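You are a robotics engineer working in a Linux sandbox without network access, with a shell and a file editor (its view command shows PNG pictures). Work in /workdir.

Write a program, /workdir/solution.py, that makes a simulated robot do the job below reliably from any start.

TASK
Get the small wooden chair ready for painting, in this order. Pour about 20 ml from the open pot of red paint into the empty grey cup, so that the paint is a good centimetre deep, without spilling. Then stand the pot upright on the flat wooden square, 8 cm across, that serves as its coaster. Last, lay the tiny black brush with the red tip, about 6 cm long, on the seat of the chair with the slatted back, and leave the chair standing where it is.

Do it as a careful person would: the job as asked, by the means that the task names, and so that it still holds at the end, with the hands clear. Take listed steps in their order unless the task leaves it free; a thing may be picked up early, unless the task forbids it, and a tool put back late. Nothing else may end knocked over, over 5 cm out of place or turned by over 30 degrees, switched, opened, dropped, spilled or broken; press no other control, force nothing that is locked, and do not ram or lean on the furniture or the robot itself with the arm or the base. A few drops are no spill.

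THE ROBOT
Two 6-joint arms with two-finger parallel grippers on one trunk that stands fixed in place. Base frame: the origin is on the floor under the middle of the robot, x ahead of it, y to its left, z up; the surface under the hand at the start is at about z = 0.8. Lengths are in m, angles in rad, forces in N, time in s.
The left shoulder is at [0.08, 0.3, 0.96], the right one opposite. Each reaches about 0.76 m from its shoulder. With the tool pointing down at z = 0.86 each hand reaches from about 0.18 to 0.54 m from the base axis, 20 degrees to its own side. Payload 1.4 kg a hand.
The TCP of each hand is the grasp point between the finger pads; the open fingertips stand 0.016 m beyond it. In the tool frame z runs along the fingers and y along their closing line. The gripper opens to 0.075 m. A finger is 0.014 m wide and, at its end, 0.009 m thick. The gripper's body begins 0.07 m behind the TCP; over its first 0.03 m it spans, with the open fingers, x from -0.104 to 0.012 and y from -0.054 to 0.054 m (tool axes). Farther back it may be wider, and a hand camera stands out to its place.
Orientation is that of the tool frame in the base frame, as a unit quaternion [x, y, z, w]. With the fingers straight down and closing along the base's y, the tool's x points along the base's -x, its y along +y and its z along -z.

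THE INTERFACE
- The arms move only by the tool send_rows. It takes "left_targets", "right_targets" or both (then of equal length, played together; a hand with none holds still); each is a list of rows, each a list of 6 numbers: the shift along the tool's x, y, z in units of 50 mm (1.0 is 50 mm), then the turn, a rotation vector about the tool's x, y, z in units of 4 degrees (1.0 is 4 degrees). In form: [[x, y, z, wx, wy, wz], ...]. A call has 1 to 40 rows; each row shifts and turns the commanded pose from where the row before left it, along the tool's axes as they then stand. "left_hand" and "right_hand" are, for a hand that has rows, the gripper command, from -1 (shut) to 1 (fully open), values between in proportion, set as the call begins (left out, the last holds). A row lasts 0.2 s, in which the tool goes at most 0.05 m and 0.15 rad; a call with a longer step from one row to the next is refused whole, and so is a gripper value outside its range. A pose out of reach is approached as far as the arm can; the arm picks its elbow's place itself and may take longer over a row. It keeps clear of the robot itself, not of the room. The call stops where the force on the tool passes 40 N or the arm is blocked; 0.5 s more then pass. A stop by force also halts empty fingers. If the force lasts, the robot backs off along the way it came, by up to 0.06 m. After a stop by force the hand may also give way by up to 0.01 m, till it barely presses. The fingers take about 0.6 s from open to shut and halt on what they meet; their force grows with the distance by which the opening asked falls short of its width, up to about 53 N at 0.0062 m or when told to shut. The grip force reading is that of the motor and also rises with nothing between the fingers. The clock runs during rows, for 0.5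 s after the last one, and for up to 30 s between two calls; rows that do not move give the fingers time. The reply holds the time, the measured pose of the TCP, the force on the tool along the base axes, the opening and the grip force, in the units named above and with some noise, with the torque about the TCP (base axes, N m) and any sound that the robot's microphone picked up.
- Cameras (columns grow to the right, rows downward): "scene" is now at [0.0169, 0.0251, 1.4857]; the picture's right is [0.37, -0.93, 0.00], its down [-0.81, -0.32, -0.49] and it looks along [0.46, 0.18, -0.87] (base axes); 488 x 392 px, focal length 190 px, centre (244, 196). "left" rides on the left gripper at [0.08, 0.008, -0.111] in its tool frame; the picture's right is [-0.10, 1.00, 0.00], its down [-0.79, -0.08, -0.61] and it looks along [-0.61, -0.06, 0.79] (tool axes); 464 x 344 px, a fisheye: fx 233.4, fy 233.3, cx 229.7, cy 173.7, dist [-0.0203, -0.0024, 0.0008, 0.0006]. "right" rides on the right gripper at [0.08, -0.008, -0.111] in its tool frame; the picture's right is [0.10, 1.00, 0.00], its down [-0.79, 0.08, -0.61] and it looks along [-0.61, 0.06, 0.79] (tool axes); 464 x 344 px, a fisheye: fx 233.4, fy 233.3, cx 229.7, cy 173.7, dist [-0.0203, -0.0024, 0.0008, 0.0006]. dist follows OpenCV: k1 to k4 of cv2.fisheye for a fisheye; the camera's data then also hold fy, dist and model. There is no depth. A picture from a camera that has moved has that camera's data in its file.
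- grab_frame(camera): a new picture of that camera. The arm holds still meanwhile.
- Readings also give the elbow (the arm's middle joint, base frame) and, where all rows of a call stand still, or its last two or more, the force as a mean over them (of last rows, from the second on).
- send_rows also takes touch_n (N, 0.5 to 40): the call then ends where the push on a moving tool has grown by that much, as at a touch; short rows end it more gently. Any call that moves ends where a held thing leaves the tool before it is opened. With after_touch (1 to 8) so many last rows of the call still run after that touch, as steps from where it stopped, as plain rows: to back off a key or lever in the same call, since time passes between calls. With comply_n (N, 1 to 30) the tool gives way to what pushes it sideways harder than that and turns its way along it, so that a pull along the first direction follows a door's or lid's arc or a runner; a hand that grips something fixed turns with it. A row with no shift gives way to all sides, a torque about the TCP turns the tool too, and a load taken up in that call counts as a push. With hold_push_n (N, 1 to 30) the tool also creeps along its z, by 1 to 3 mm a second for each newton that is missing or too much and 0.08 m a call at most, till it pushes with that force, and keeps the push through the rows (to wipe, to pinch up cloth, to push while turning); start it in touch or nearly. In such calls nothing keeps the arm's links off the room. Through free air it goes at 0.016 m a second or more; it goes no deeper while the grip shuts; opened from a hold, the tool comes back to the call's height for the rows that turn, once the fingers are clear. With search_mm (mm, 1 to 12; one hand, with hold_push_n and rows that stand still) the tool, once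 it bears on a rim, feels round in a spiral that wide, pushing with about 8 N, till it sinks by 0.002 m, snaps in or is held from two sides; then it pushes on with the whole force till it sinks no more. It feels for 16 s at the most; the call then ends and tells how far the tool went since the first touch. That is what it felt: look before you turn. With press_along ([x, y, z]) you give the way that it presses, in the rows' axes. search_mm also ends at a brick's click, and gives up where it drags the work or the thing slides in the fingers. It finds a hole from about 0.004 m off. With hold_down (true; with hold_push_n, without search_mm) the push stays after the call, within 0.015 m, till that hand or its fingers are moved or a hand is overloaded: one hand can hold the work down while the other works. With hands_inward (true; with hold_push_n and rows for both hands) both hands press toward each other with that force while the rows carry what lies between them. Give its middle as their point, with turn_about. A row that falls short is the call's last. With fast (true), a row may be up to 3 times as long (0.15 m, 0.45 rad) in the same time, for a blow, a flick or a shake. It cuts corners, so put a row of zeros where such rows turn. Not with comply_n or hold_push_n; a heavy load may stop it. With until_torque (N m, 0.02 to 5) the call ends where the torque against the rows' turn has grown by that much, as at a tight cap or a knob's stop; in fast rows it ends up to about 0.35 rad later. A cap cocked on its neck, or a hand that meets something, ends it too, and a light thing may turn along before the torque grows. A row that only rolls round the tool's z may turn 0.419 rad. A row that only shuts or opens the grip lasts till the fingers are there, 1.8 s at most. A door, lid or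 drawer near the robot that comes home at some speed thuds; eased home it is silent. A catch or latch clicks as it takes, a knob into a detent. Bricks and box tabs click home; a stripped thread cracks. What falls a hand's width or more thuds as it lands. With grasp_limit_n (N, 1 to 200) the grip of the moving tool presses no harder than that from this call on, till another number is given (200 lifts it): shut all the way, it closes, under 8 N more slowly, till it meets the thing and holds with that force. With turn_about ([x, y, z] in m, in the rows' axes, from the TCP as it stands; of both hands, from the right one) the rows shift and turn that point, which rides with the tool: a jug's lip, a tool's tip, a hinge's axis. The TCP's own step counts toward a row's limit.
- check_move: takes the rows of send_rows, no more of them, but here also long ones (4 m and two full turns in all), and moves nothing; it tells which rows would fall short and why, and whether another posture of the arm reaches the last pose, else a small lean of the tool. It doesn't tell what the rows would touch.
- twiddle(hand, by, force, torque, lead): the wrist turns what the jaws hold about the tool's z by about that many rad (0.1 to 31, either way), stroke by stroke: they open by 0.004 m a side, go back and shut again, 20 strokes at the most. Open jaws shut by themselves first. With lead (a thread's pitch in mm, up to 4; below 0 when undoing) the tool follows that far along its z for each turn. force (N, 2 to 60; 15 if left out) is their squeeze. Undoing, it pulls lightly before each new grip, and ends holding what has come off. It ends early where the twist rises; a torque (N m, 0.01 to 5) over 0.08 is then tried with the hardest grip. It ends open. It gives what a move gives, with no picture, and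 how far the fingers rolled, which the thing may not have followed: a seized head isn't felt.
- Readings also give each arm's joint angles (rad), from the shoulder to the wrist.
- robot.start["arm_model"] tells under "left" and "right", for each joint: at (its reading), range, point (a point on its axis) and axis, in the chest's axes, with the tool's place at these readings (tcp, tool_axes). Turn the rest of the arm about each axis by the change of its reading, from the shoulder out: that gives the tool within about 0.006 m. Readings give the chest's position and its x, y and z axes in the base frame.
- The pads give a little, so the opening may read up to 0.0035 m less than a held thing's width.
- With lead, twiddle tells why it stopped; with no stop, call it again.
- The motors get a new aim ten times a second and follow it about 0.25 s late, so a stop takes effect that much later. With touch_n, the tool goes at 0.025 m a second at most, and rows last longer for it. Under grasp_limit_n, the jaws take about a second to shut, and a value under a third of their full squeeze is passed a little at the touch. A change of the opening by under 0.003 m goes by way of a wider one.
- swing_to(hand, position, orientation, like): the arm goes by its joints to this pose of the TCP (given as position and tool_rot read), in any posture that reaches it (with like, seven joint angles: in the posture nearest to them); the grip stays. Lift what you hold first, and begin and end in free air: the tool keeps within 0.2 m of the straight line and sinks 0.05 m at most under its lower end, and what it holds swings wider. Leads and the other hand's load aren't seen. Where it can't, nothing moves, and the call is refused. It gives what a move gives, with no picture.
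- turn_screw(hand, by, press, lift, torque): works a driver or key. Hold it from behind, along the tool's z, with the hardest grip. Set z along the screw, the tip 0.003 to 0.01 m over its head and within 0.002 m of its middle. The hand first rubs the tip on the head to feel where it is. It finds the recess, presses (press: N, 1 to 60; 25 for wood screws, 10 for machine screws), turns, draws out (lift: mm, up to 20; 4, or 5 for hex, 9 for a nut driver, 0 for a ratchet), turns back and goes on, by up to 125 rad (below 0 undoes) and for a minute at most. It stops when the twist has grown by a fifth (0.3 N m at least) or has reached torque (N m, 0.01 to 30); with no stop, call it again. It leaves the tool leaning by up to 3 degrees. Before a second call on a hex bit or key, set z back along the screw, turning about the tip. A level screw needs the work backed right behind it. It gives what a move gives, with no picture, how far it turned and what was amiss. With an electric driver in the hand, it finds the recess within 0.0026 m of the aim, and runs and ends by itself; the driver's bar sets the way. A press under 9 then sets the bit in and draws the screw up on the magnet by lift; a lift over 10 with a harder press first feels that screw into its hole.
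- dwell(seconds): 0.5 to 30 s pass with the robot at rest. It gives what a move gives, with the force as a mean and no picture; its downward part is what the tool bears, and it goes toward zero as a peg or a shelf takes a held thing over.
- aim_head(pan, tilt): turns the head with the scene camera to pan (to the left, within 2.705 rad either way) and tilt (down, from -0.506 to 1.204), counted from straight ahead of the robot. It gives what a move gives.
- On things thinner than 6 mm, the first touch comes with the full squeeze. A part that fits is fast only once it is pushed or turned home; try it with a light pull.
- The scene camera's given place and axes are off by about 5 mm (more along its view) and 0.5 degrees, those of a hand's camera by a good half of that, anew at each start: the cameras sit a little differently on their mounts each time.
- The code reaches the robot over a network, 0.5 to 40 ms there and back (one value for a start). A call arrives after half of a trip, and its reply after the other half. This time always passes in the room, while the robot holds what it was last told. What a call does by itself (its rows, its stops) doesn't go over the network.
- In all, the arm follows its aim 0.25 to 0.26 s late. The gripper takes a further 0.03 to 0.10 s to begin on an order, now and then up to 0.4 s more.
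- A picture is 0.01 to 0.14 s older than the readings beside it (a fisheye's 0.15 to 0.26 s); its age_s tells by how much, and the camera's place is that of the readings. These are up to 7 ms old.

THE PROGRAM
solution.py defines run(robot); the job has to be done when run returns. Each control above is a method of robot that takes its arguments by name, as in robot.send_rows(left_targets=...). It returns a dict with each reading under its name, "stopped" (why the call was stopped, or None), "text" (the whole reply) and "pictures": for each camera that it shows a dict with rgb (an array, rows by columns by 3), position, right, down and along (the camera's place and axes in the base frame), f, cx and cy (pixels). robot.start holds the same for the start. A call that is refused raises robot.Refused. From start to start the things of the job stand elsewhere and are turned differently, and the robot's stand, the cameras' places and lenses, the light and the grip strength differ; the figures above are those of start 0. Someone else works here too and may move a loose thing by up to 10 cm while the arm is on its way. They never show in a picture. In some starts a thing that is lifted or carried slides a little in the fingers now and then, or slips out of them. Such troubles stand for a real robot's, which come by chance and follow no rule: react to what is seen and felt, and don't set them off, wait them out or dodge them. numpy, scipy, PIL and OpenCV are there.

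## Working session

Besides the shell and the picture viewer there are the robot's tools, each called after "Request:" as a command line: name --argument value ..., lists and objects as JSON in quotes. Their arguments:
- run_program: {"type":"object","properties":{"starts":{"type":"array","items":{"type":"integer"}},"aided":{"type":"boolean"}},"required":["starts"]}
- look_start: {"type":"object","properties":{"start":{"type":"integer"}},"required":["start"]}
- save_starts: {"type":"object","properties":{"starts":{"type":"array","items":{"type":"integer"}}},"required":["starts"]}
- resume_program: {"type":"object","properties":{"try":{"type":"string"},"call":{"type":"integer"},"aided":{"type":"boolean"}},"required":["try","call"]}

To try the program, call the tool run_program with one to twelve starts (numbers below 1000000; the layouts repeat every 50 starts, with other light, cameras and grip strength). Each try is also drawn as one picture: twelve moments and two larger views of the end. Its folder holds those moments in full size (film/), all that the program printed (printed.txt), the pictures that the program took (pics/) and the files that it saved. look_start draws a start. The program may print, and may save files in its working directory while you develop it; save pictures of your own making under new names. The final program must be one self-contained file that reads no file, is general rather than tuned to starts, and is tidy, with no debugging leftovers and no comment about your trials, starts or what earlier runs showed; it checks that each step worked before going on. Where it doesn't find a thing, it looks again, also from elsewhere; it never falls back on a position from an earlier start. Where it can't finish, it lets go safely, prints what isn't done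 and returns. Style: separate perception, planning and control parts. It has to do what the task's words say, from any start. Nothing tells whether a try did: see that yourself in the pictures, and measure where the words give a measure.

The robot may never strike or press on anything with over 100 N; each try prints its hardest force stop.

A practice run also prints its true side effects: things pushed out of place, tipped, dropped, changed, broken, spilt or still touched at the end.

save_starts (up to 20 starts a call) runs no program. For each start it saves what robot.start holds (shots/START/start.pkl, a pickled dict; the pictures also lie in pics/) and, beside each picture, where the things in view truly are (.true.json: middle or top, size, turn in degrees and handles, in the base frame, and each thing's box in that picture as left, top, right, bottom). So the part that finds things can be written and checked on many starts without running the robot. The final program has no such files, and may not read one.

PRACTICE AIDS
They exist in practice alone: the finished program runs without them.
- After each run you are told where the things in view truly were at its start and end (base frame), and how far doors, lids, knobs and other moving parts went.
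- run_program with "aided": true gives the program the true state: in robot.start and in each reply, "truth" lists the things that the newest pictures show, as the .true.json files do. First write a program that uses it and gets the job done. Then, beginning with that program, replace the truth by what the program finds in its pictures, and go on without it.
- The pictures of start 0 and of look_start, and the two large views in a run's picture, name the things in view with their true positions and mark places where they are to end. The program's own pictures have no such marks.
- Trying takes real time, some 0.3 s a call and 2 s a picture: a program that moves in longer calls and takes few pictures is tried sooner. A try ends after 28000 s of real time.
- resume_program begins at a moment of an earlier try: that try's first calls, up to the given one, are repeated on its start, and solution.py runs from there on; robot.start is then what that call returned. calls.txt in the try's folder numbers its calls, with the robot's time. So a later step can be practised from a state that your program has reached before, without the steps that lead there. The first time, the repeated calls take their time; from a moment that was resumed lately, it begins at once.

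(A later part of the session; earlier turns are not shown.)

```bash
cd /workdir && ls && wc -l src/*.py && cat dev/build.sh && python -m dev.sum 010
```

```text
dev
pics
runs
shots
solution.py
src
start0
tools.py
  274 src/a_geometry.py
  259 src/b1_outlines.py
  229 src/b2_fit.py
   47 src/b3_scene.py
  207 src/c1_paths.py
  211 src/c2_plans.py
  156 src/d_control.py
  321 src/e_task.py
 1704 total
#!/bin/bash
cd /workdir
if [ "$1" = final ]; then cat src/[a-e]*.py | grep -v '^ *note(' > solution.py; else cat src/[a-e]*.py dev/logwrap.py > solution.py; fi
python -c "import ast;ast.parse(open('solution.py').read())" && wc -l solution.py
== 010_start12 [6] pot left p50 l0 stop [0.5,-0.15,0.8] | [32] touch [2.4,-1.7,5.] | [33] eased [1.7,-1.5,5.7] | [40] pot right p5 l0 | [72] depth 52.6 13.2 12.9 | [89] depth 59.8 20.1 21.4 | [92] pot right p5 l1 | [106] touch [1.2,0.6,0.1] | [107] eased [2.1,1.1,2.7] | [111] on coaster [5.4,2.2,8.7] 2.1 | [119] brush left p31 l-8 | [149] touch [-1.,-0.6,2.5] | [150] eased [-2.4,-0.6,3.] | [154] on seat [12.1,3.4,68.8] 82.9 | cpu 57
== 010_start13 [6] pot right p10 l0 | [35] Trying again: the right arm stopped: stopped in row 21 (right hand): the arm was blocked; the commanded pose is now the measured one. | [37] pot right p10 l1 | [39] Trying again: the cup is not where it was expected. | [41] Trying again: there is no way to bring the pot to the cup. | [43] pot right p10 l1 | [45] Trying again: the right arm cannot go straight to [ 0.568 -0.005 0.914]. | [47] pot right p10 l0 | [51] Trying again: the right arm cannot go straight to [0.597 0.015 0.878]. | [53] pot right p10 l0 | [55] Trying again: the right arm cannot go straight to [ 0.568 -0.005 0.914]. | [69] touch [2.,1.2,-0.2] | [70] eased [2.,1.3,0.6] | [76] Not done: pouring the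 paint; standing the pot on its coaster; laying the brush on the chair. | cpu 28
== 010_start16 [6] pot right p5 l0 | [36] depth 54.3 15. 13.7 | [51] depth 61.9 21.9 22.1 | [54] pot right p5 l0 | [67] touch [0.9,-0.2,-0.7] | [68] eased [3.,-0.3,3.] | [72] on coaster [4.3,-3.6,7.8] 0.4 | [75] brush left p10 l0 | [110] touch [-1.,0.1,1.1] | [111] eased [-1.1,0.7,1.7] | [115] on seat [16.7,-3.3,70.8] 61.4 | cpu 36
== 010_start18 [6] pot right p28 l0 stop [0.47,0.06,0.8] | [32] touch [-0.3,0.7,0.1] | [33] eased [-0.9,1.4,1.1] | [40] pot left p5 l0 | [73] depth 53.1 13.7 18.4 | [77] sight cup NONE w44.8 | [88] depth 55. 15.6 21. | [91] pot left p5 l-0 stop [0.44,0.15,0.8] | [103] touch [1.8,-0.7,8.1] | [104] eased [1.8,-0.5,9.6] | [111] pot right p36 l0 | [135] touch [2.4,1.4,1.9] | [136] eased [2.1,0.1,2.7] | [140] on coaster [1.5,-0.2,10.9] 1.3 | [143] brush left p10 l0 | [182] touch [0.,0.7,-3.4] | [183] eased [-0.7,0.6,-2.5] | [187] on seat [12.3,1.1,68.5] -105. | cpu 46
== 010_start19 [6] pot right p36 l0 stop [0.47,-0.12,0.8] | [33] touch [2.5,0.4,-3.9] | [34] eased [2.3,0.2,-3.6] | [41] pot right p5 l0 | [72] depth 53.5 14.1 13.8 | [89] depth 61.2 21.3 20.3 | [92] pot right p5 l-0 | [102] touch [0.8,-0.4,6.6] | [103] eased [0.9,-0.5,7.] | [106] sight pot NONE w74.3 | [107] Trying again: the pot is not where it was put down. | [122] pot right p28 l0 | [125] sight pot NONE w74.3 | [125] Trying again: the pot is not where it was expected. | [141] pot right p28 l0 | [144] sight pot NONE w74.3 | [144] Trying again: the pot is not where it was expected. | [164] pot right p28 l0 | [186] touch [2.2,1.1,4.] | [187] eased [0.,1.2,4.5] | [191] on coaster [-1.4,-1.7,12.4] 1.9 | [195] brush left p0 l0 | [222] touch [0.1,-0.7,4.5] | [223] eased [0.2,0.1,5.5] | [227] on seat [16.4,-2.,70.4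] 109.1 | cpu 69
```

```bash
cd /workdir && cat src/a_geometry.py src/c1_paths.py
```

```text
"""Pour paint into the cup, stand the pot on its coaster, lay the brush on the chair.

The file has five parts: geometry, perception, planning, control and the job itself.
Lengths are in metres and angles in radians; poses are in the robot's base frame.
"""
import contextlib
import copy
import itertools
from dataclasses import dataclass, field, replace

import cv2
import numpy as np
from scipy import ndimage
from scipy.spatial.transform import Rotation

# ======================================================================================
# Geometry: poses, the arms' kinematics and the sizes of the things
# ======================================================================================

UP = np.array([0.0, 0.0, 1.0])
TABLE_Z = 0.8
SIDES = {"left": 1.0, "right": -1.0}

POT_RADIUS, POT_HEIGHT, POT_MOUTH = 0.024, 0.047, 0.0208
POT_LABEL, POT_NECK, POT_INSIDE = (0.0058, 0.0282), (0.0225, 0.0435), (0.0223, 0.043)
CUP_RADIUS, CUP_HEIGHT, CUP_MOUTH, CUP_LIP = 0.030, 0.046, 0.0278, 0.0011
CUP_WALL = (0.0203, 0.0289)
CUP_FLOOR = (0.0197, 0.0032)
COASTER_HALF, COASTER_HEIGHT = (0.035, 0.034), 0.009
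BRUSH_HALF, BRUSH_RADIUS, BRUSH_HANDLE = 0.029, 0.0022, (-0.0194, 0.0136)
SEAT_HALF, SEAT_HEIGHT, CHAIR_HEIGHT, CHAIR_BACK = (0.0365, 0.0345), 0.070, 0.170, (-0.033, -0.047)

SHOULDER_OFFSET, UPPER_ARM, FOREARM, ELBOW_ZERO = 0.0197, 0.264, 0.2524, 0.2401
WRIST_DROP, HAND_LENGTH, HAND_OFFSET = 0.0741, 0.1662, 0.0439
FINGERTIP, FULL_OPENING = 0.016, 0.075
CAMERA_IN_TOOL = np.array([0.08, 0.0, -0.111])


def rad(degrees):
    return np.radians(np.asarray(degrees, float))


def norm(v):
    return np.linalg.norm(v, axis=-1)


def unit(v):
    v = np.asarray(v, float)
    return v / np.maximum(norm(v), 1e-12)[..., None]


def dot(a, b):
    return np.sum(a * b, axis=-1)


def vector(x, y, z):
    return np.stack(np.broadcast_arrays(x, y, z), axis=-1).astype(float)


def heading(azimuth):
    return vector(np.cos(azimuth), np.sin(azimuth), 0.0)


def azimuth_of(v):
    return np.arctan2(v[..., 1], v[..., 0])


def angle_between(a, b):
    return np.arctan2(norm(np.cross(a, b)), dot(a, b))


def wrap(angle):
    return (angle + np.pi) % (2 * np.pi) - np.pi


def turn(rotvec):
    """Rotation matrices for rotation vectors of any batch shape."""
    rotvec = np.asarray(rotvec, float)
    return Rotation.from_rotvec(rotvec.reshape(-1, 3)).as_matrix().reshape(rotvec.shape + (3,))


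def turn_vector(rot):
    return Rotation.from_matrix(rot.reshape(-1, 3, 3)).as_rotvec().reshape(rot.shape[:-1])


def yawed(angle):
    return turn(vector(0.0, 0.0, angle))


def align(a, b):
    """The shortest rotation that takes the direction a to the direction b."""
    return turn(unit(np.cross(a, b)) * angle_between(a, b)[..., None])


def grid(*axes):
    """All combinations of the given values, as one flat array for each axis."""
    return [g.ravel() for g in np.meshgrid(*axes, indexing="ij")]


@dataclass
class Pose:
    """A position and a rotation matrix; both may carry leading batch dimensions."""
    pos: np.ndarray
    rot: np.ndarray = field(default_factory=lambda: np.eye(3))

    def __matmul__(self, other):
        return Pose(self.point(other.pos), self.rot @ other.rot)

    def __getitem__(self, index):
        return Pose(self.pos[index], self.rot[index])

    def point(self, local):
        return self.pos + (self.rot @ np.asarray(local, float)[..., None])[..., 0]

    def points(self, local):
        return self.pos[..., None, :] + local @ np.swapaxes(self.rot, -1, -2)

    def inverse(self):
        back = np.swapaxes(self.rot, -1, -2)
        return Pose(-(back @ self.pos[..., None])[..., 0], back)

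    def shifted(self, by):
        return Pose(self.pos + by, self.rot)

    def axis(self, index):
        return self.rot[..., index]

    @property
    def yaw(self):
        return azimuth_of(self.axis(0))

    @property
    def tilt(self):
        return np.arccos(np.clip(self.rot[..., 2, 2], -1.0, 1.0))


def on_table(x, y, yaw=0.0):
    return Pose(vector(x, y, TABLE_Z), yawed(yaw))


def pitched(angle):
    """Tips the top back toward -x, and so swings what points down forward."""
    return turn(vector(0.0, -angle, 0.0))


def tool_rotation(azimuth, pitch):
    """Fingers down and closing level, pitched forward along the azimuth."""
    return yawed(azimuth) @ pitched(pitch - np.pi)


def straight_line(start, goal, step=0.01):
    """Poses from start to goal, evenly spaced in position and in rotation."""
    twist = turn_vector(start.rot.T @ goal.rot)
    count = int(max(norm(goal.pos - start.pos), 0.2 * norm(twist)) / step) + 2
    share = np.linspace(0.0, 1.0, count)[:, None]
    return Pose(start.pos + share * (goal.pos - start.pos), start.rot @ turn(share * twist))


@dataclass
class Post:
    """An upright cylinder that stands on the table."""
    centre: np.ndarray
    radius: float
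    height: float

    def distance(self, points):
        across = norm(points[..., :2] - self.centre[:2]) - self.radius
        above = points[..., 2] - TABLE_Z - self.height
        outside = np.hypot(np.maximum(across, 0.0), np.maximum(above, 0.0))
        return outside + np.minimum(np.maximum(across, above), 0.0)


@dataclass
class Block:
    pose: Pose
    half: tuple

    def distance(self, points):
        excess = np.abs((points - self.pose.pos) @ self.pose.rot) - self.half
        return norm(np.maximum(excess, 0.0)) + np.minimum(excess.max(axis=-1), 0.0)

    def hide(self, points, eye):
        """Which of the lines of sight through the points meet the block."""
        origin, rays = (eye - self.pose.pos) @ self.pose.rot, (points - eye) @ self.pose.rot
        middle, half = -origin / (rays + 1e-12), np.abs(self.half / (rays + 1e-12))
        return (middle - half).max(axis=-1) < (middle + half).min(axis=-1)

    def ridges(self, spacing):
        """Rows of points along those of the block's edges that are long enough."""
        for axis, a, b in itertools.product(range(3), (-1, 1), (-1, 1)):
            count = int(2 * self.half[axis] / spacing)
            if count > 1:
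                signs = vector(np.linspace(-1, 1, 2 * count + 1)[1::2], a, b)
                yield self.pose.points(np.roll(signs, axis, axis=1) * self.half)


@dataclass
class Balls:
    centres: np.ndarray
    radii: np.ndarray

    def __add__(self, other):
        return Balls(np.vstack([self.centres, other.centres]), np.append(self.radii, other.radii))

    def distance(self, points):
        points, centres = points.astype(np.float32), self.centres.astype(np.float32)
        square = (points ** 2).sum(-1)[..., None] - 2 * points @ centres.T + (centres ** 2).sum(-1)
        return (np.sqrt(np.maximum(square, 0.0)) - self.radii.astype(np.float32)).min(axis=-1)

    def hide(self, points, eye):
        """Which of the points have a ball between them and the eye."""
        centres = self.centres - eye
        along = unit(points - eye) @ centres.T
        met = (dot(centres, centres) - along ** 2 < self.radii ** 2) & (along > self.radii)
        return (met & (along < norm(points - eye)[..., None])).any(axis=-1)


NO_BALLS = Balls(np.zeros((0, 3)), np.zeros(0))


def shoulder_axis(side):
    return np.array([0.06, 0.3 * SIDES[side], 0.96])


def arm_chain(side, joints):
    """The tool's pose, the shoulder, elbow and wrist points, and the wrist yaw axis, for
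    joints given as swing, shoulder, elbow bend, wrist pitch, wrist yaw and roll."""
    swing, lift, bend, wrist_pitch, yaw, roll = (joints[..., [i]] for i in range(6))
    out = heading(swing[..., 0])
    shoulder = shoulder_axis(side) + SHOULDER_OFFSET * out
    elbow = shoulder + UPPER_ARM * (np.sin(lift) * out + np.cos(lift) * UP)
    wrist = elbow + FOREARM * (np.sin(lift + bend) * out + np.cos(lift + bend) * UP)
    pitch = np.pi - lift - bend - ELBOW_ZERO - wrist_pitch
    ahead = np.sin(pitch) * out - np.cos(pitch) * UP
    yaw_axis = -np.cos(pitch) * out - np.sin(pitch) * UP
    z = np.cos(yaw) * ahead + np.sin(yaw) * np.cross(UP, out)
    x = np.cos(roll) * yaw_axis + np.sin(roll) * np.cross(z, yaw_axis)
    tcp = wrist + WRIST_DROP * ahead + HAND_LENGTH * z + HAND_OFFSET * x
    return Pose(tcp, np.stack([x, np.cross(z, x), z], axis=-1)), shoulder, elbow, wrist, yaw_axis


def forward(side, joints):
    return arm_chain(side, joints)[0]


def inverse(side, pose):
    """Elbow-up joints for a tool pose; a pose beyond reach gives a straight elbow."""
    x, z = pose.axis(0), pose.axis(2)
    hub = pose.pos - HAND_OFFSET * x - HAND_LENGTH * z - shoulder_axis(side)
    swing = azimuth_of(hub)
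    out = heading(swing)
    yaw = np.arcsin(np.clip(dot(z, np.cross(UP, out)), -1.0, 1.0))
    pitch = np.arctan2(dot(z, out), -z[..., 2])
    reach = dot(hub, out) - SHOULDER_OFFSET - WRIST_DROP * np.sin(pitch)
    rise = hub[..., 2] + WRIST_DROP * np.cos(pitch)
    cosine = (reach ** 2 + rise ** 2 - UPPER_ARM ** 2 - FOREARM ** 2) / (2 * UPPER_ARM * FOREARM)
    bend = np.arccos(np.clip(cosine, -1.0, 1.0))
    lift = np.arctan2(reach, rise) - np.arctan2(FOREARM * np.sin(bend),
                                                UPPER_ARM + FOREARM * np.cos(bend))
    yaw_axis = -np.cos(pitch)[..., None] * out - np.sin(pitch)[..., None] * UP
    roll = np.arctan2(dot(x, np.cross(z, yaw_axis)), dot(x, yaw_axis))
    wrist_pitch = np.pi - pitch - lift - bend - ELBOW_ZERO
    return np.stack([swing, lift, bend, wrist_pitch, yaw, roll], axis=-1)


JOINT_LOW = np.array([-1.7, -1.0, 0.2, -1.49, -1.49, -2.02])
JOINT_HIGH = np.array([1.7, 1.9, 2.72, 1.49, 1.49, 2.02])


def joint_slack(joints):
    """About how far the tool can still move before a joint ends; below 0 it is past one."""
    room = np.minimum(joints - JOINT_LOW, JOINT_HIGH - joints)
    stretch = 0.25 * (UPPER_ARM + FOREARM) / 2 * (joints[..., 2] ** 2 - JOINT_LOW[2] ** 2)
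    return np.minimum((room * [0.3, 0.3, 0.2, 0.15, 0.15, 0.1]).min(axis=-1), stretch)


# ======================================================================================
# Planning: what is in the way, and where the hands go
# ======================================================================================

def hand_balls(opening):
    """Balls (x, y, z, radius) in the tool frame that outline the fingers and the hand."""
    half = opening / 2
    finger = [(0.0, 0.004, 0.010, 0.006), (-0.002, 0.004, -0.002, 0.008),
              (-0.005, 0.005, -0.017, 0.011), (0.0, 0.006, -0.036, 0.010),
              (-0.022, 0.006, -0.036, 0.010), (0.001, 0.007, -0.056, 0.010),
              (-0.022, 0.007, -0.056, 0.010), (-0.045, 0.007, -0.056, 0.010),
              (-0.070, 0.007, -0.064, 0.009)]
    balls = [(x, s * (half + y), z, r) for x, y, z, r in finger for s in (-1, 1)]
    balls += [(x, 0.0, z, 0.010) for x, z in ((-0.022, -0.038), (-0.045, -0.056), (-0.01, -0.056))]
    wide = max(half + 0.004, 0.029)
    balls += [(x, y, -0.083, 0.014) for x in (-0.091, -0.068, -0.046, -0.024, -0.001)
              for y in (-wide, -wide / 3, wide / 3, wide)]
    balls += [(-HAND_OFFSET, 0.0, z, 0.032) for z in (-0.12, -0.15, -0.18)]
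    balls += [(-0.088, 0.0, -0.118, 0.021), (0.087, 0.0, -0.119, 0.021)]
    balls += [(x, 0.0, -0.124, 0.009) for x in (0.02, 0.04, 0.06)]
    return np.array(balls)


FINGER_BALLS = 6
NO_LOAD = np.zeros((0, 4))


def robot_balls(side, joints, opening, load=NO_LOAD):
    """Centres and radii of the balls of the load, the hand and the arm, in this order."""
    tool, shoulder, elbow, wrist, yaw_axis = arm_chain(side, joints)
    local = np.vstack([load, hand_balls(opening)])
    hub = tool.point([-HAND_OFFSET, 0.0, -HAND_LENGTH])
    links = [(hub - 0.07 * yaw_axis, 0.041), (wrist, 0.045), (wrist - 0.04 * yaw_axis, 0.035)]
    links += [(wrist + k * (elbow - wrist), 0.045) for k in (0.2, 0.4, 0.6, 0.8)]
    links += [(elbow + k * (shoulder - elbow), 0.055) for k in (0.0, 0.2, 0.4)]
    centres = np.concatenate([tool.points(local[:, :3]),
                              np.stack([centre for centre, _ in links], axis=-2)], axis=-2)
    return centres, np.concatenate([local[:, 3], [radius for _, radius in links]])


class TableTop:
    @staticmethod
    def distance(points):
        return points[..., 2] - TABLE_Z


ROBOT_STAND = [Block(Pose(np.array([-0.1, 0.0, 0.7])), (0.26, 0.5, 0.18)),
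               Post(np.zeros(2), 0.08, 1.0)]
WORKSPACE_EDGE = Block(Pose(np.array([0.5, -1.0, 1.0])), (1.0, 0.49, 1.0))


def arm_obstacle(side, joints, opening, load=NO_LOAD):
    """An arm as the other arm has to see it, with room for the errors of both."""
    centres, radii = robot_balls(side, joints, opening, load)
    return Balls(centres, radii + 0.025)


def chair_obstacles(chair):
    """The seat with the legs under it, and the raked back."""
    seat = Block(chair @ Pose(vector(0.0, 0.0, SEAT_HEIGHT / 2)), SEAT_HALF + (SEAT_HEIGHT / 2,))
    rise = (CHAIR_HEIGHT - SEAT_HEIGHT) / 2
    back = chair @ Pose(vector(-0.040, 0.0, SEAT_HEIGHT + rise), turn([0.0, -0.17, 0.0]))
    return [seat, Block(back, (0.006, SEAT_HALF[1], rise + 0.001))]


@dataclass
class Checker:
    """Measures the room round one arm, with a given opening and load, among obstacles.
    The fingertips and the load may touch the `supports`; the rest of the arm may not.
    The shape of the `clutter` is only a guess, so it makes the room scant but never nil."""
    side: str
    obstacles: list
    supports: list
    clutter: Ground
    opening: float
    load: np.ndarray

    def clearance(self, joints):
        centres, radii = robot_balls(self.side, joints, self.opening, self.load)
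        skip = len(self.load) + FINGER_BALLS
        gaps = [(shape.distance(centres) - radii).min(axis=-1) for shape in self.obstacles]
        gaps += [(shape.distance(centres) - radii)[..., skip:].min(axis=-1) for shape in self.supports]
        if self.clutter:
            gaps.append(np.maximum((self.clutter.distance(centres) - radii).min(axis=-1) + 0.005, 0.009))
        return np.min(gaps, axis=0)

    def rate(self, tools):
        """For a batch of tool poses, from 0 (impossible) to 1 (ample room and reach)."""
        joints = inverse(self.side, tools)
        rating = np.tanh(np.maximum(joint_slack(joints), 0.0) / 0.012)
        reachable = np.flatnonzero(rating)
        for first in range(0, len(reachable), 1000):
            part = reachable[first:first + 1000]
            rating[part] *= np.tanh(np.maximum(self.clearance(joints[part]) - 0.003, 0.0) / 0.02)
        return rating


class JointSpace:
    """Paths of a hand that may turn as it likes."""
    scale = np.array([0.45, 0.45, 0.35, 0.22, 0.17, 0.1])
    wander = 1 / scale

    def __init__(self, side):
        self.side = side

    def state(self, pose):
        return inverse(self.side, pose)

    @staticmethod
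    def joints(states):
        return states


class CarrySpace:
    """Paths on which a held vessel stays upright enough: its position, yaw, pitch and roll."""
    scale = np.array([1.0, 1.0, 1.0, 0.12, 0.12, 0.12])
    wander = np.array([1.0, 1.0, 0.7, 6.0, 1.0, 0.0])

    def __init__(self, side, hold):
        self.side, self.hold = side, hold

    def state(self, pose):
        vessel = pose @ self.hold
        return np.append(vessel.pos, Rotation.from_matrix(vessel.rot).as_euler("ZYX"))

    def joints(self, states):
        angles = np.clip(states[:, 3:], [-np.pi, -0.6, -0.2], [np.pi, 0.3, 0.2])
        vessel = Pose(states[:, :3], Rotation.from_euler("ZYX", angles).as_matrix())
        return inverse(self.side, vessel @ self.hold.inverse())


def plan_path(space, checker, start, goal, margin):
    """A joint path between two tool poses that keeps the margin, or None.

    Near the ends the margin may be as small as it is there. The search grows two
    random trees toward each other and then cuts the corners of the route it found.
    """
    ends = np.array([space.state(start), space.state(goal)])
    end_joints = space.joints(ends)
    end_room = np.minimum(checker.clearance(end_joints), margin) - 0.003
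    least_slack = min(joint_slack(end_joints).min() - 0.001, 0.001)
    random = np.random.default_rng(0)

    def between(a, b):
        return np.linspace(a, b, int(norm((b - a) * space.scale) / 0.012) + 2)

    def allowed(states):
        joints = space.joints(states)
        apart = norm((states[:, None] - ends) * space.scale)
        needed = np.minimum((end_room + 0.12 * apart).min(axis=1), margin)
        return (joint_slack(joints) >= least_slack) & (checker.clearance(joints) >= needed)

    def grow(tree, target):
        """Extends the tree toward the target; returns the new branch and whether it arrived."""
        branch = min(tree, key=lambda b: norm((b[-1] - target) * space.scale))
        states = between(branch[-1], target)
        blocked = np.flatnonzero(~allowed(states))
        count = blocked[0] if len(blocked) else len(states)
        if count > 2 or not len(blocked):
            branch = branch + [states[count - 1]]
            tree.append(branch)
        return branch, not len(blocked)

    trees = [[[ends[0]]], [[ends[1]]]]
    route, arrived = grow(trees[0], ends[1])
    for attempt in range(0 if arrived else 500):
        first = attempt % 2
        centre = ends[0] + random.random() * (ends[1] - ends[0])
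        spread = 0.04 + 0.14 * min(attempt / 100, 1.0)
        near, _ = grow(trees[first], centre + random.normal(size=len(centre)) * spread * space.wander)
        far, arrived = grow(trees[1 - first], near[-1])
        if arrived:
            route = near + far[-2::-1] if first == 0 else far + near[-2::-1]
            break
    if not arrived:
        return None
    path = np.vstack([between(a, b) for a, b in zip(route, route[1:])])
    for _ in range(80 if len(route) > 2 else 0):
        i, j = np.sort(random.choice(len(path), 2, replace=False))
        short = between(path[i], path[j])
        if allowed(short).all():
            path = np.vstack([path[:i], short, path[j + 1:]])
    return space.joints(path)


def plan_rise(side, start, height):
    """Straight up to the height, pitching forward only as far as the wrist needs it."""
    pitches = rad(np.arange(0.0, 50.0, 1.0))
    across = np.cross(heading(inverse(side, start)[0]), UP)
    path = []
    for z in np.linspace(start.pos[2], max(height, start.pos[2]), 15):
        poses = Pose(vector(start.pos[0], start.pos[1], z), turn(pitches[:, None] * across) @ start.rot)
        joints = inverse(side, poses)
        usable = np.flatnonzero(joint_slack(joints) > 0.002)
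        if not len(usable):
            break
        path.append(joints[usable[0]])
        pitches = pitches[usable[0]:]
    return np.array(path).reshape(-1, 6)


def parked_pose(side):
    """Folded and swung outward, out of the head camera's view of the table."""
    swing = {"left": 1.15, "right": -0.2}[side]
    return forward(side, np.array([swing, -0.45, 1.85, 1.05, 0.0, 0.0]))
```

```bash
cd /workdir && cat src/c2_plans.py src/d_control.py
```

```text
FAR, NEAR = 0.10, 0.045
OPENINGS = {POT: FULL_OPENING, BRUSH: 0.022}
ALL_ROUND = rad(np.arange(-180, 180, 6))
ANYWHERE_A_CHAIR = Block(on_table(0.62, 0.0), (0.3, 1.0, CHAIR_HEIGHT + 0.01))
POUR_HEIGHT, FIRST_DROP_TILT, FULLEST_TILT = 0.013, rad(41), rad(64)


@dataclass
class Grip:
    """A way of holding a thing: `hold` is its pose in the tool's frame."""
    side: str
    thing: Thing
    hold: Pose
    liking: float = 1.0

    @property
    def load(self):
        return np.column_stack([self.hold.points(self.thing.body[:, :3]), self.thing.body[:, 3]])

    def tool(self, pose):
        return pose @ self.hold.inverse()


def pot_grips(side):
    """From above for pouring, or pitched forward, higher up and less deep, for a long reach."""
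    for pitch in (5, 10, 15, 20, 28, 36, 44, 50, 56):
        height, depth = (np.interp(pitch, [20, 56], ends) for ends in ([0.030, 0.034], [0.0, 0.008]))
        tool = Pose(height * UP, tool_rotation(0.0, rad(pitch))) @ Pose(-depth * UP)
        yield Grip(side, POT, tool.inverse())


def brush_grips(side):
    """Across the handle, with the fingertips on the table; best with both equally low."""
    for end, pitch, lean in itertools.product(rad([0, 180]), rad(np.arange(-20, 51, 10)),
                                              rad([0, -8, 8, -16, 16])):
        tips = Pose(vector(np.mean(BRUSH_HANDLE), 0.0, 0.005 * abs(np.sin(pitch))),
                    turn([lean, 0.0, 0.0]) @ tool_rotation(end, pitch))
        liking = np.exp(-(lean / 0.25) ** 2 - (pitch / 1.3) ** 2)
        yield Grip(side, BRUSH, (tips @ Pose(-FINGERTIP * UP)).inverse(), liking)


def standoff(side, tools, distance, most_lean):
    """The tools drawn back along their fingers, leaning outward as far as the reach needs it."""
    leans = np.linspace(0.0, most_lean, 5).reshape((-1,) + (1,) * tools.pos.ndim)
    rot = turn(leans * np.cross(heading(inverse(side, tools)[..., 0]), UP)) @ tools.rot
    poses = Pose(tools.pos - distance * rot[..., 2], rot)
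    worth = np.minimum(joint_slack(inverse(side, poses)), 0.008 + 0.15 * distance) - 1e-3 * leans[..., 0]
    return poses[(np.argmax(worth, axis=0), *np.indices(worth.shape[1:]))]


def pouring_pose(cup, azimuth, tilt):
    """The pot, tipped back over the cup. Paint runs from its lip down its wall, so both the
    lip and the edge of the foot below it are kept over the cup's mouth."""
    foot = vector(POT_HEIGHT * np.sin(tilt) / 2, 0.0, CUP_HEIGHT + POUR_HEIGHT)
    upright = Pose(cup.pos, align(UP, cup.axis(2)) @ yawed(azimuth))
    return upright @ Pose(foot, pitched(tilt)) @ Pose(vector(POT_RADIUS, 0.0, 0.0))


def pot_capacity(tilt):
    """Millilitres that the pot can hold at a tilt."""
    radius, height = POT_INSIDE
    across = np.linspace(-1.0, 1.0, 201)
    depths = np.maximum(height - radius * (across + 1) * np.tan(tilt)[..., None], 0.0)
    return 4e6 * radius ** 2 * np.mean(np.sqrt(1 - across ** 2) * depths, axis=-1)


def tilt_for_more(tilt, amount):
    """The tilt at which so many more millilitres have left the pot than at the given one."""
    tilts = rad(np.arange(80.0, 20.0, -1.0))
    return np.interp(pot_capacity(tilt) - amount, pot_capacity(tilts), tilts)


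def thing_obstacles(thing, pose):
    """The shapes of a thing; the first is the one on which something may be set down."""
    if thing is CHAIR:
        return chair_obstacles(pose)
    if thing is COASTER:
        return [Block(pose, COASTER_HALF + (COASTER_HEIGHT,))]
    if thing is BRUSH:
        return [Block(pose, (BRUSH_HALF, BRUSH_RADIUS, 2 * BRUSH_RADIUS))]
    radius, height = (POT_RADIUS, POT_HEIGHT) if thing is POT else (CUP_RADIUS, CUP_HEIGHT)
    return [Post(pose.pos, radius, height + pose.pos[2] - TABLE_Z)]


class Planner:
    """Chooses grips, places and paths in a scene; every choice is rated from 0 to 1."""

    def __init__(self, scene):
        self.scene = scene

    def checker(self, side, opening, load=NO_LOAD, without=None, support=None):
        """`support` is TableTop or the thing that the load is to come near."""
        obstacles, supports = ROBOT_STAND + [WORKSPACE_EDGE], []
        (supports if support else obstacles).append(TableTop)
        if CHAIR not in self.scene.poses:
            obstacles.append(ANYWHERE_A_CHAIR)
        for thing, pose in self.scene.poses.items():
            if thing is not without:
                top, *others = thing_obstacles(thing, pose)
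                (supports if thing is support else obstacles).append(top)
                obstacles += others
        return Checker(side, obstacles, supports, self.scene.ground, opening, load)

    def vantage(self, side, spot):
        """The best rating and tool pose for a look down at a spot of the table."""
        azimuths, pitches = grid(ALL_ROUND, rad([0, 10, 20, 30, 40]))
        rot = tool_rotation(azimuths, pitches)
        tools = Pose(on_table(*spot).pos - 0.24 * rot[..., 2], rot)
        return best_of(tools, self.checker(side, FULL_OPENING).rate(tools) * np.cos(pitches) ** 4)

    def rate_setting(self, grip, poses, support=TableTop):
        """How well the hand can take or leave its thing at each of the poses."""
        checker = self.checker(grip.side, OPENINGS[grip.thing], grip.load, grip.thing, support)
        tools = grip.tool(poses)
        rating = checker.rate(tools)
        for distance in (NEAR, FAR):
            usable = np.flatnonzero(rating)
            if len(usable):
                above = standoff(grip.side, tools[usable], distance, 3.5 * distance)
                rating[usable] = np.minimum(rating[usable], np.sqrt(checker.rate(above)))
        return rating

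    def picking(self, grip):
        """The rating of the best way to take the thing where it stands, and its pose for that."""
        pose = self.scene.poses[grip.thing]
        turns = ALL_ROUND if grip.thing is POT else np.zeros(1)
        poses = pose @ Pose(np.zeros((len(turns), 3)), yawed(turns))
        support = COASTER if grip.thing is POT else CHAIR if pose.pos[2] > TABLE_Z + 0.03 else TableTop
        return best_of(poses, grip.liking * self.rate_setting(grip, poses, support))

    def pouring(self, grip):
        """The best rating for pouring, with the azimuth and the tilt at which the pot rests."""
        azimuths, rests = grid(ALL_ROUND, rad([18, 25, 32]))
        cup = self.scene.poses[CUP]
        checker = self.checker(grip.side, 2 * POT_RADIUS, grip.load, POT, CUP)
        resting = grip.tool(pouring_pose(cup, azimuths, rests))
        stages = [resting, standoff(grip.side, resting, FAR, 0.0)]
        stages += [grip.tool(pouring_pose(cup, azimuths, tilt + 0 * rests)) for tilt in (rad(45), FULLEST_TILT)]
        pitch = np.pi - resting.tilt
        liking = np.exp(-(np.maximum(pitch - rad(30), 0.0) / 0.45) ** 2)
        rating = liking * np.min([checker.rate(stage) for stage in stages], axis=0)
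        return best_of(np.column_stack([azimuths, rests]), rating)

    def standing_on_coaster(self, grip):
        coaster = self.scene.poses[COASTER]
        yaws, leans, short = grid(ALL_ROUND, rad([0, 5, 10]), [0.0, 0.005])
        places = coaster.point(COASTER_HEIGHT * UP) - short[:, None] * heading(yaws)
        poses = Pose(places + POT_RADIUS * np.sin(leans)[:, None] * UP, yawed(yaws) @ pitched(leans))
        liking = np.exp(-(leans / 0.15) ** 2 - (short / 0.008) ** 2)
        return best_of(poses, liking * self.rate_setting(grip, poses, COASTER))

    def laying_on_seat(self, grip):
        """The brush may lie any way round, and the hand may lean about it."""
        yaws, leans, ahead = grid(ALL_ROUND[::2], rad(np.arange(-30, 31, 10)), [0.004, 0.012])
        closing = grip.hold.inverse().axis(1)
        rolls = leans - np.arctan(closing[2] / closing[1])
        poses = self.scene.poses[CHAIR] @ Pose(vector(ahead, 0.0, SEAT_HEIGHT + BRUSH_RADIUS),
                                               yawed(yaws) @ turn(vector(rolls, 0.0, 0.0)))
        poses = poses @ Pose(-BRUSH.middle)
        liking = np.exp(-(leans / 0.6) ** 2 - (ahead / 0.03) ** 2)
        return best_of(poses, liking * self.rate_setting(grip, poses, CHAIR))

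    def stopover(self, thing, takers, users):
        """A bare place at which one of the rated grips can leave the thing for one of the others:
        its rating, the first grip and the thing's pose there."""
        places = self.scene.ground.bare_places(0.045)
        places = places[np.random.default_rng(0).permutation(len(places))[:90]]
        index, yaws = grid(np.arange(len(places)), ALL_ROUND[::2])
        poses = Pose(places[index], yawed(yaws))
        leave, take = (np.array([rating * grip.liking * self.rate_setting(grip, poses) for rating, grip in rated])
                       for rated in (takers, users))
        take = take.max(axis=0)
        if thing is POT:
            take = take.reshape(len(places), -1).max(axis=1)[index]
        origin = self.scene.poses.get(thing, self.scene.poses.get(CUP, poses[0])).pos
        rating = leave * take * np.exp(-norm(poses.pos - origin) / 2.0)
        first, best = np.unravel_index(np.argmax(rating), rating.shape)
        return rating[first, best], takers[first][1], poses[best]

    def setting_aside(self, grip, tool):
        """A pose at a bare place, near the hand if it can be, at which to leave its thing."""
        places = self.scene.ground.bare_places(0.04)
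        index, yaws = grid(np.arange(len(places)), ALL_ROUND[::3])
        poses = Pose(places[index], yawed(yaws))
        return best_of(poses, self.rate_setting(grip, poses) * np.exp(-norm(poses.pos - tool.pos) / 0.5))[1]

    def fetching(self, thing, use, held=None):
        """The grip in which to take a thing for a use and, where no one grip serves well
        enough for both, the pose at which it is to be set down and taken anew; else None."""
        grips = [grip for side in SIDES for grip in (pot_grips if thing is POT else brush_grips)(side)]
        takers = [(1.0, held)] if held else best_rated([(self.picking(grip)[0], grip) for grip in grips], 16)
        rating, grip = max(((taking * use(grip)[0], grip) for taking, grip in takers),
                           key=lambda rated: rated[0], default=(0.0, None))
        if rating < 0.3 and takers:
            level = [grip for grip in grips if grip.liking > 0.7 and grip.hold.rot[1, 1] > 0.999]
            users = best_rated([(use(grip)[0], grip) for grip in level], 4)
            relayed, first, pose = self.stopover(thing, takers[:4], users) if users else (0.0, None, None)
            if 0.5 * relayed > rating:
                return first, pose
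        return grip if rating > 0.0 else None, None


def best_of(choices, ratings):
    best = np.argmax(ratings)
    return ratings[best], choices[best]


def best_rated(rated, count):
    return sorted((pair for pair in rated if pair[0] > 0), key=lambda pair: -pair[0])[:count]


# ======================================================================================
# Control: moving the soft arms exactly, gripping and feeling for a surface
# ======================================================================================

class Trouble(Exception):
    """A step did not go as planned; the caller may look again and retry."""


BRISK, CARRY, GENTLE, TIPPING = 0.028, 0.014, 0.006, 0.0025


class Arm:
    """One arm. Friction makes each joint trail its command by a dead band; the command is
    therefore led by that band in the direction of travel, and the band is learnt on the way."""

    BAND = np.array([0.004, 0.014, 0.009, 0.010, 0.004, 0.002])
    ROW_SHIFT, ROW_TURN, MOST_ROWS = 0.05, rad(4.0), 40

    def __init__(self, robot, side):
        self.robot, self.side = robot, side
        self.reading = robot.start
        self.command = self.pose
        self.band = self.BAND.copy()
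        self.bias = np.zeros(6)
        self.grip = None

    @property
    def pose(self):
        rot = Rotation.from_quat(self.reading[f"{self.side}_tool_rot"]).as_matrix()
        return Pose(np.array(self.reading[f"{self.side}_position"]), rot)

    @property
    def joints(self):
        return inverse(self.side, self.pose)

    @property
    def opening(self):
        return self.reading[f"{self.side}_gripper_width"]

    @property
    def load(self):
        return self.grip.load if self.grip else NO_LOAD

    @property
    def parked(self):
        return norm(self.pose.pos - parked_pose(self.side).pos) < 0.04

    @property
    def lead(self):
        """How far each joint's command is ahead of the joint, beyond the steady sag."""
        return inverse(self.side, self.command) - self.joints - self.bias

    def wait(self, seconds):
        self.reading = self.robot.dwell(seconds=seconds)

    def _send(self, rows, **options):
        self.reading = self.robot.send_rows(**{f"{self.side}_targets": rows}, **options)
        fell_short = "out of reach" in self.reading["text"]
        if self.reading["stopped"] or fell_short:
            self.command, self.bias = self.pose, np.zeros(6)
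            raise Trouble(f"the {self.side} arm stopped: {self.reading['stopped'] or 'out of reach'}")

    def _command_joints(self, joints):
        """Sends a sequence of commanded joint vectors as rows of tool steps."""
        rows, ends = [], []
        last = self.command
        for pose in (forward(self.side, q) for q in joints):
            twist = turn_vector(last.rot.T @ pose.rot)
            parts = int(max(norm(pose.pos - last.pos) / 0.048, norm(twist) / 0.145)) + 1
            stride = (pose.pos - last.pos) / parts
            for _ in range(parts):
                row = np.concatenate([last.rot.T @ stride / self.ROW_SHIFT,
                                      twist / parts / self.ROW_TURN])
                last = Pose(last.pos + stride, last.rot @ turn(twist / parts))
                rows.append(row.tolist())
                ends.append(last)
        for first in range(0, len(rows), self.MOST_ROWS):
            batch = rows[first:first + self.MOST_ROWS]
            self.command = ends[first + len(batch) - 1]
            self._send(batch)

    def follow(self, path, pace=BRISK, learn=True):
        """Moves along a joint path from where the arm is; pace is the longest step a row."""
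        start = self.joints
        path = np.vstack([start, path])
        tool = forward(self.side, path)
        twist = norm(turn_vector(np.swapaxes(tool.rot[:-1], 1, 2) @ tool.rot[1:]))
        strides = np.maximum(norm(np.diff(tool.pos, axis=0)), 0.25 * twist)
        length = np.concatenate([[0.0], np.cumsum(strides + 1e-9)])
        count = int(np.ceil(length[-1] / pace)) + 4
        speed = np.minimum(np.minimum(np.arange(1, count + 1) / 2.5, (np.arange(count, 0, -1) / 6) ** 1.5), 1.0)
        marks = np.cumsum(speed) / speed.sum() * length[-1]
        wanted = np.stack([np.interp(marks, length, path[:, i]) for i in range(6)], axis=1)

        sense = np.clip(self.lead / self.band, -1.0, 1.0)
        commands = []
        for before, joints in zip(np.vstack([start, wanted]), wanted):
            sense = np.clip(sense + np.clip((joints - before) / 0.0015, -1.0, 1.0), -1.0, 1.0)
            commands.append(np.clip(joints + self.bias + sense * self.band,
                                    JOINT_LOW - [0.04, 0.04, 0.1, 0.04, 0.04, 0.03], JOINT_HIGH + 0.035))
        self._command_joints(commands)
        note("moved", pace, (self.pose.pos - tool.pos[-1]) * 1000, length[-1] * 1000, learn)
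        if learn:
            self._learn(sense, self.joints - start)

    def _learn(self, sense, moved):
        lead = self.lead
        beyond = np.abs(lead) > self.band
        direction = np.where(beyond, np.sign(lead), np.sign(sense))
        excess = direction * lead - self.band
        gain = np.where(beyond, 1.0, 0.7 * ((np.abs(sense) > 0.99) & (np.abs(moved) > 0.003)))
        self.bias = self.bias + 0.55 * gain * direction * excess
        self.band = np.clip(self.band + 0.2 * gain * excess, 0.5 * self.BAND, 1.7 * self.BAND)

    def settle(self, goal, tolerance=0.0015):
        for _ in range(2):
            twist = norm(turn_vector(self.pose.rot.T @ goal.rot))
            if norm(self.pose.pos - goal.pos) < tolerance and twist < 8 * tolerance:
                break
            self.follow([inverse(self.side, goal)], GENTLE)

    def line(self, goal, pace=CARRY, tolerance=None):
        """Moves the tool straight to the goal, and settles there if a tolerance is given."""
        path = inverse(self.side, straight_line(self.pose, goal))
        if joint_slack(path[1:]).min() < min(joint_slack(path[0]), 0.0) - 0.0015:
            raise Trouble(f"the {self.side} arm cannot go straight to {np.round(goal.pos, 3)}")
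        self.follow(path[1:], pace)
        if tolerance:
            self.settle(goal, tolerance)

    def lower_until_touch(self, goal, beyond, step=0.0025):
        """Steps down through the goal till the tool no longer follows; True on a touch."""
        height = self.pose.pos[2]
        while height > goal.pos[2] - beyond:
            height -= step
            level = Pose(vector(goal.pos[0], goal.pos[1], height), goal.rot)
            self.follow([inverse(self.side, level)], GENTLE, learn=False)
            if self.pose.pos[2] - height > 0.0042:
                return True
        return False

    def ease(self, lift):
        """Takes back the command till the arm stops pressing and rises by `lift`."""
        self.follow([inverse(self.side, self.pose.shifted(lift * UP))], GENTLE, learn=False)

    def set_opening(self, width):
        self._send([[0.0] * 6], **{f"{self.side}_hand": float(2 * width / FULL_OPENING - 1)})

    def let_go(self, width):
        self.grip = None
        self.set_opening(width)

    def squeeze(self, force):
        self._send([[0.0] * 6], grasp_limit_n=force, **{f"{self.side}_hand": -1.0})
```

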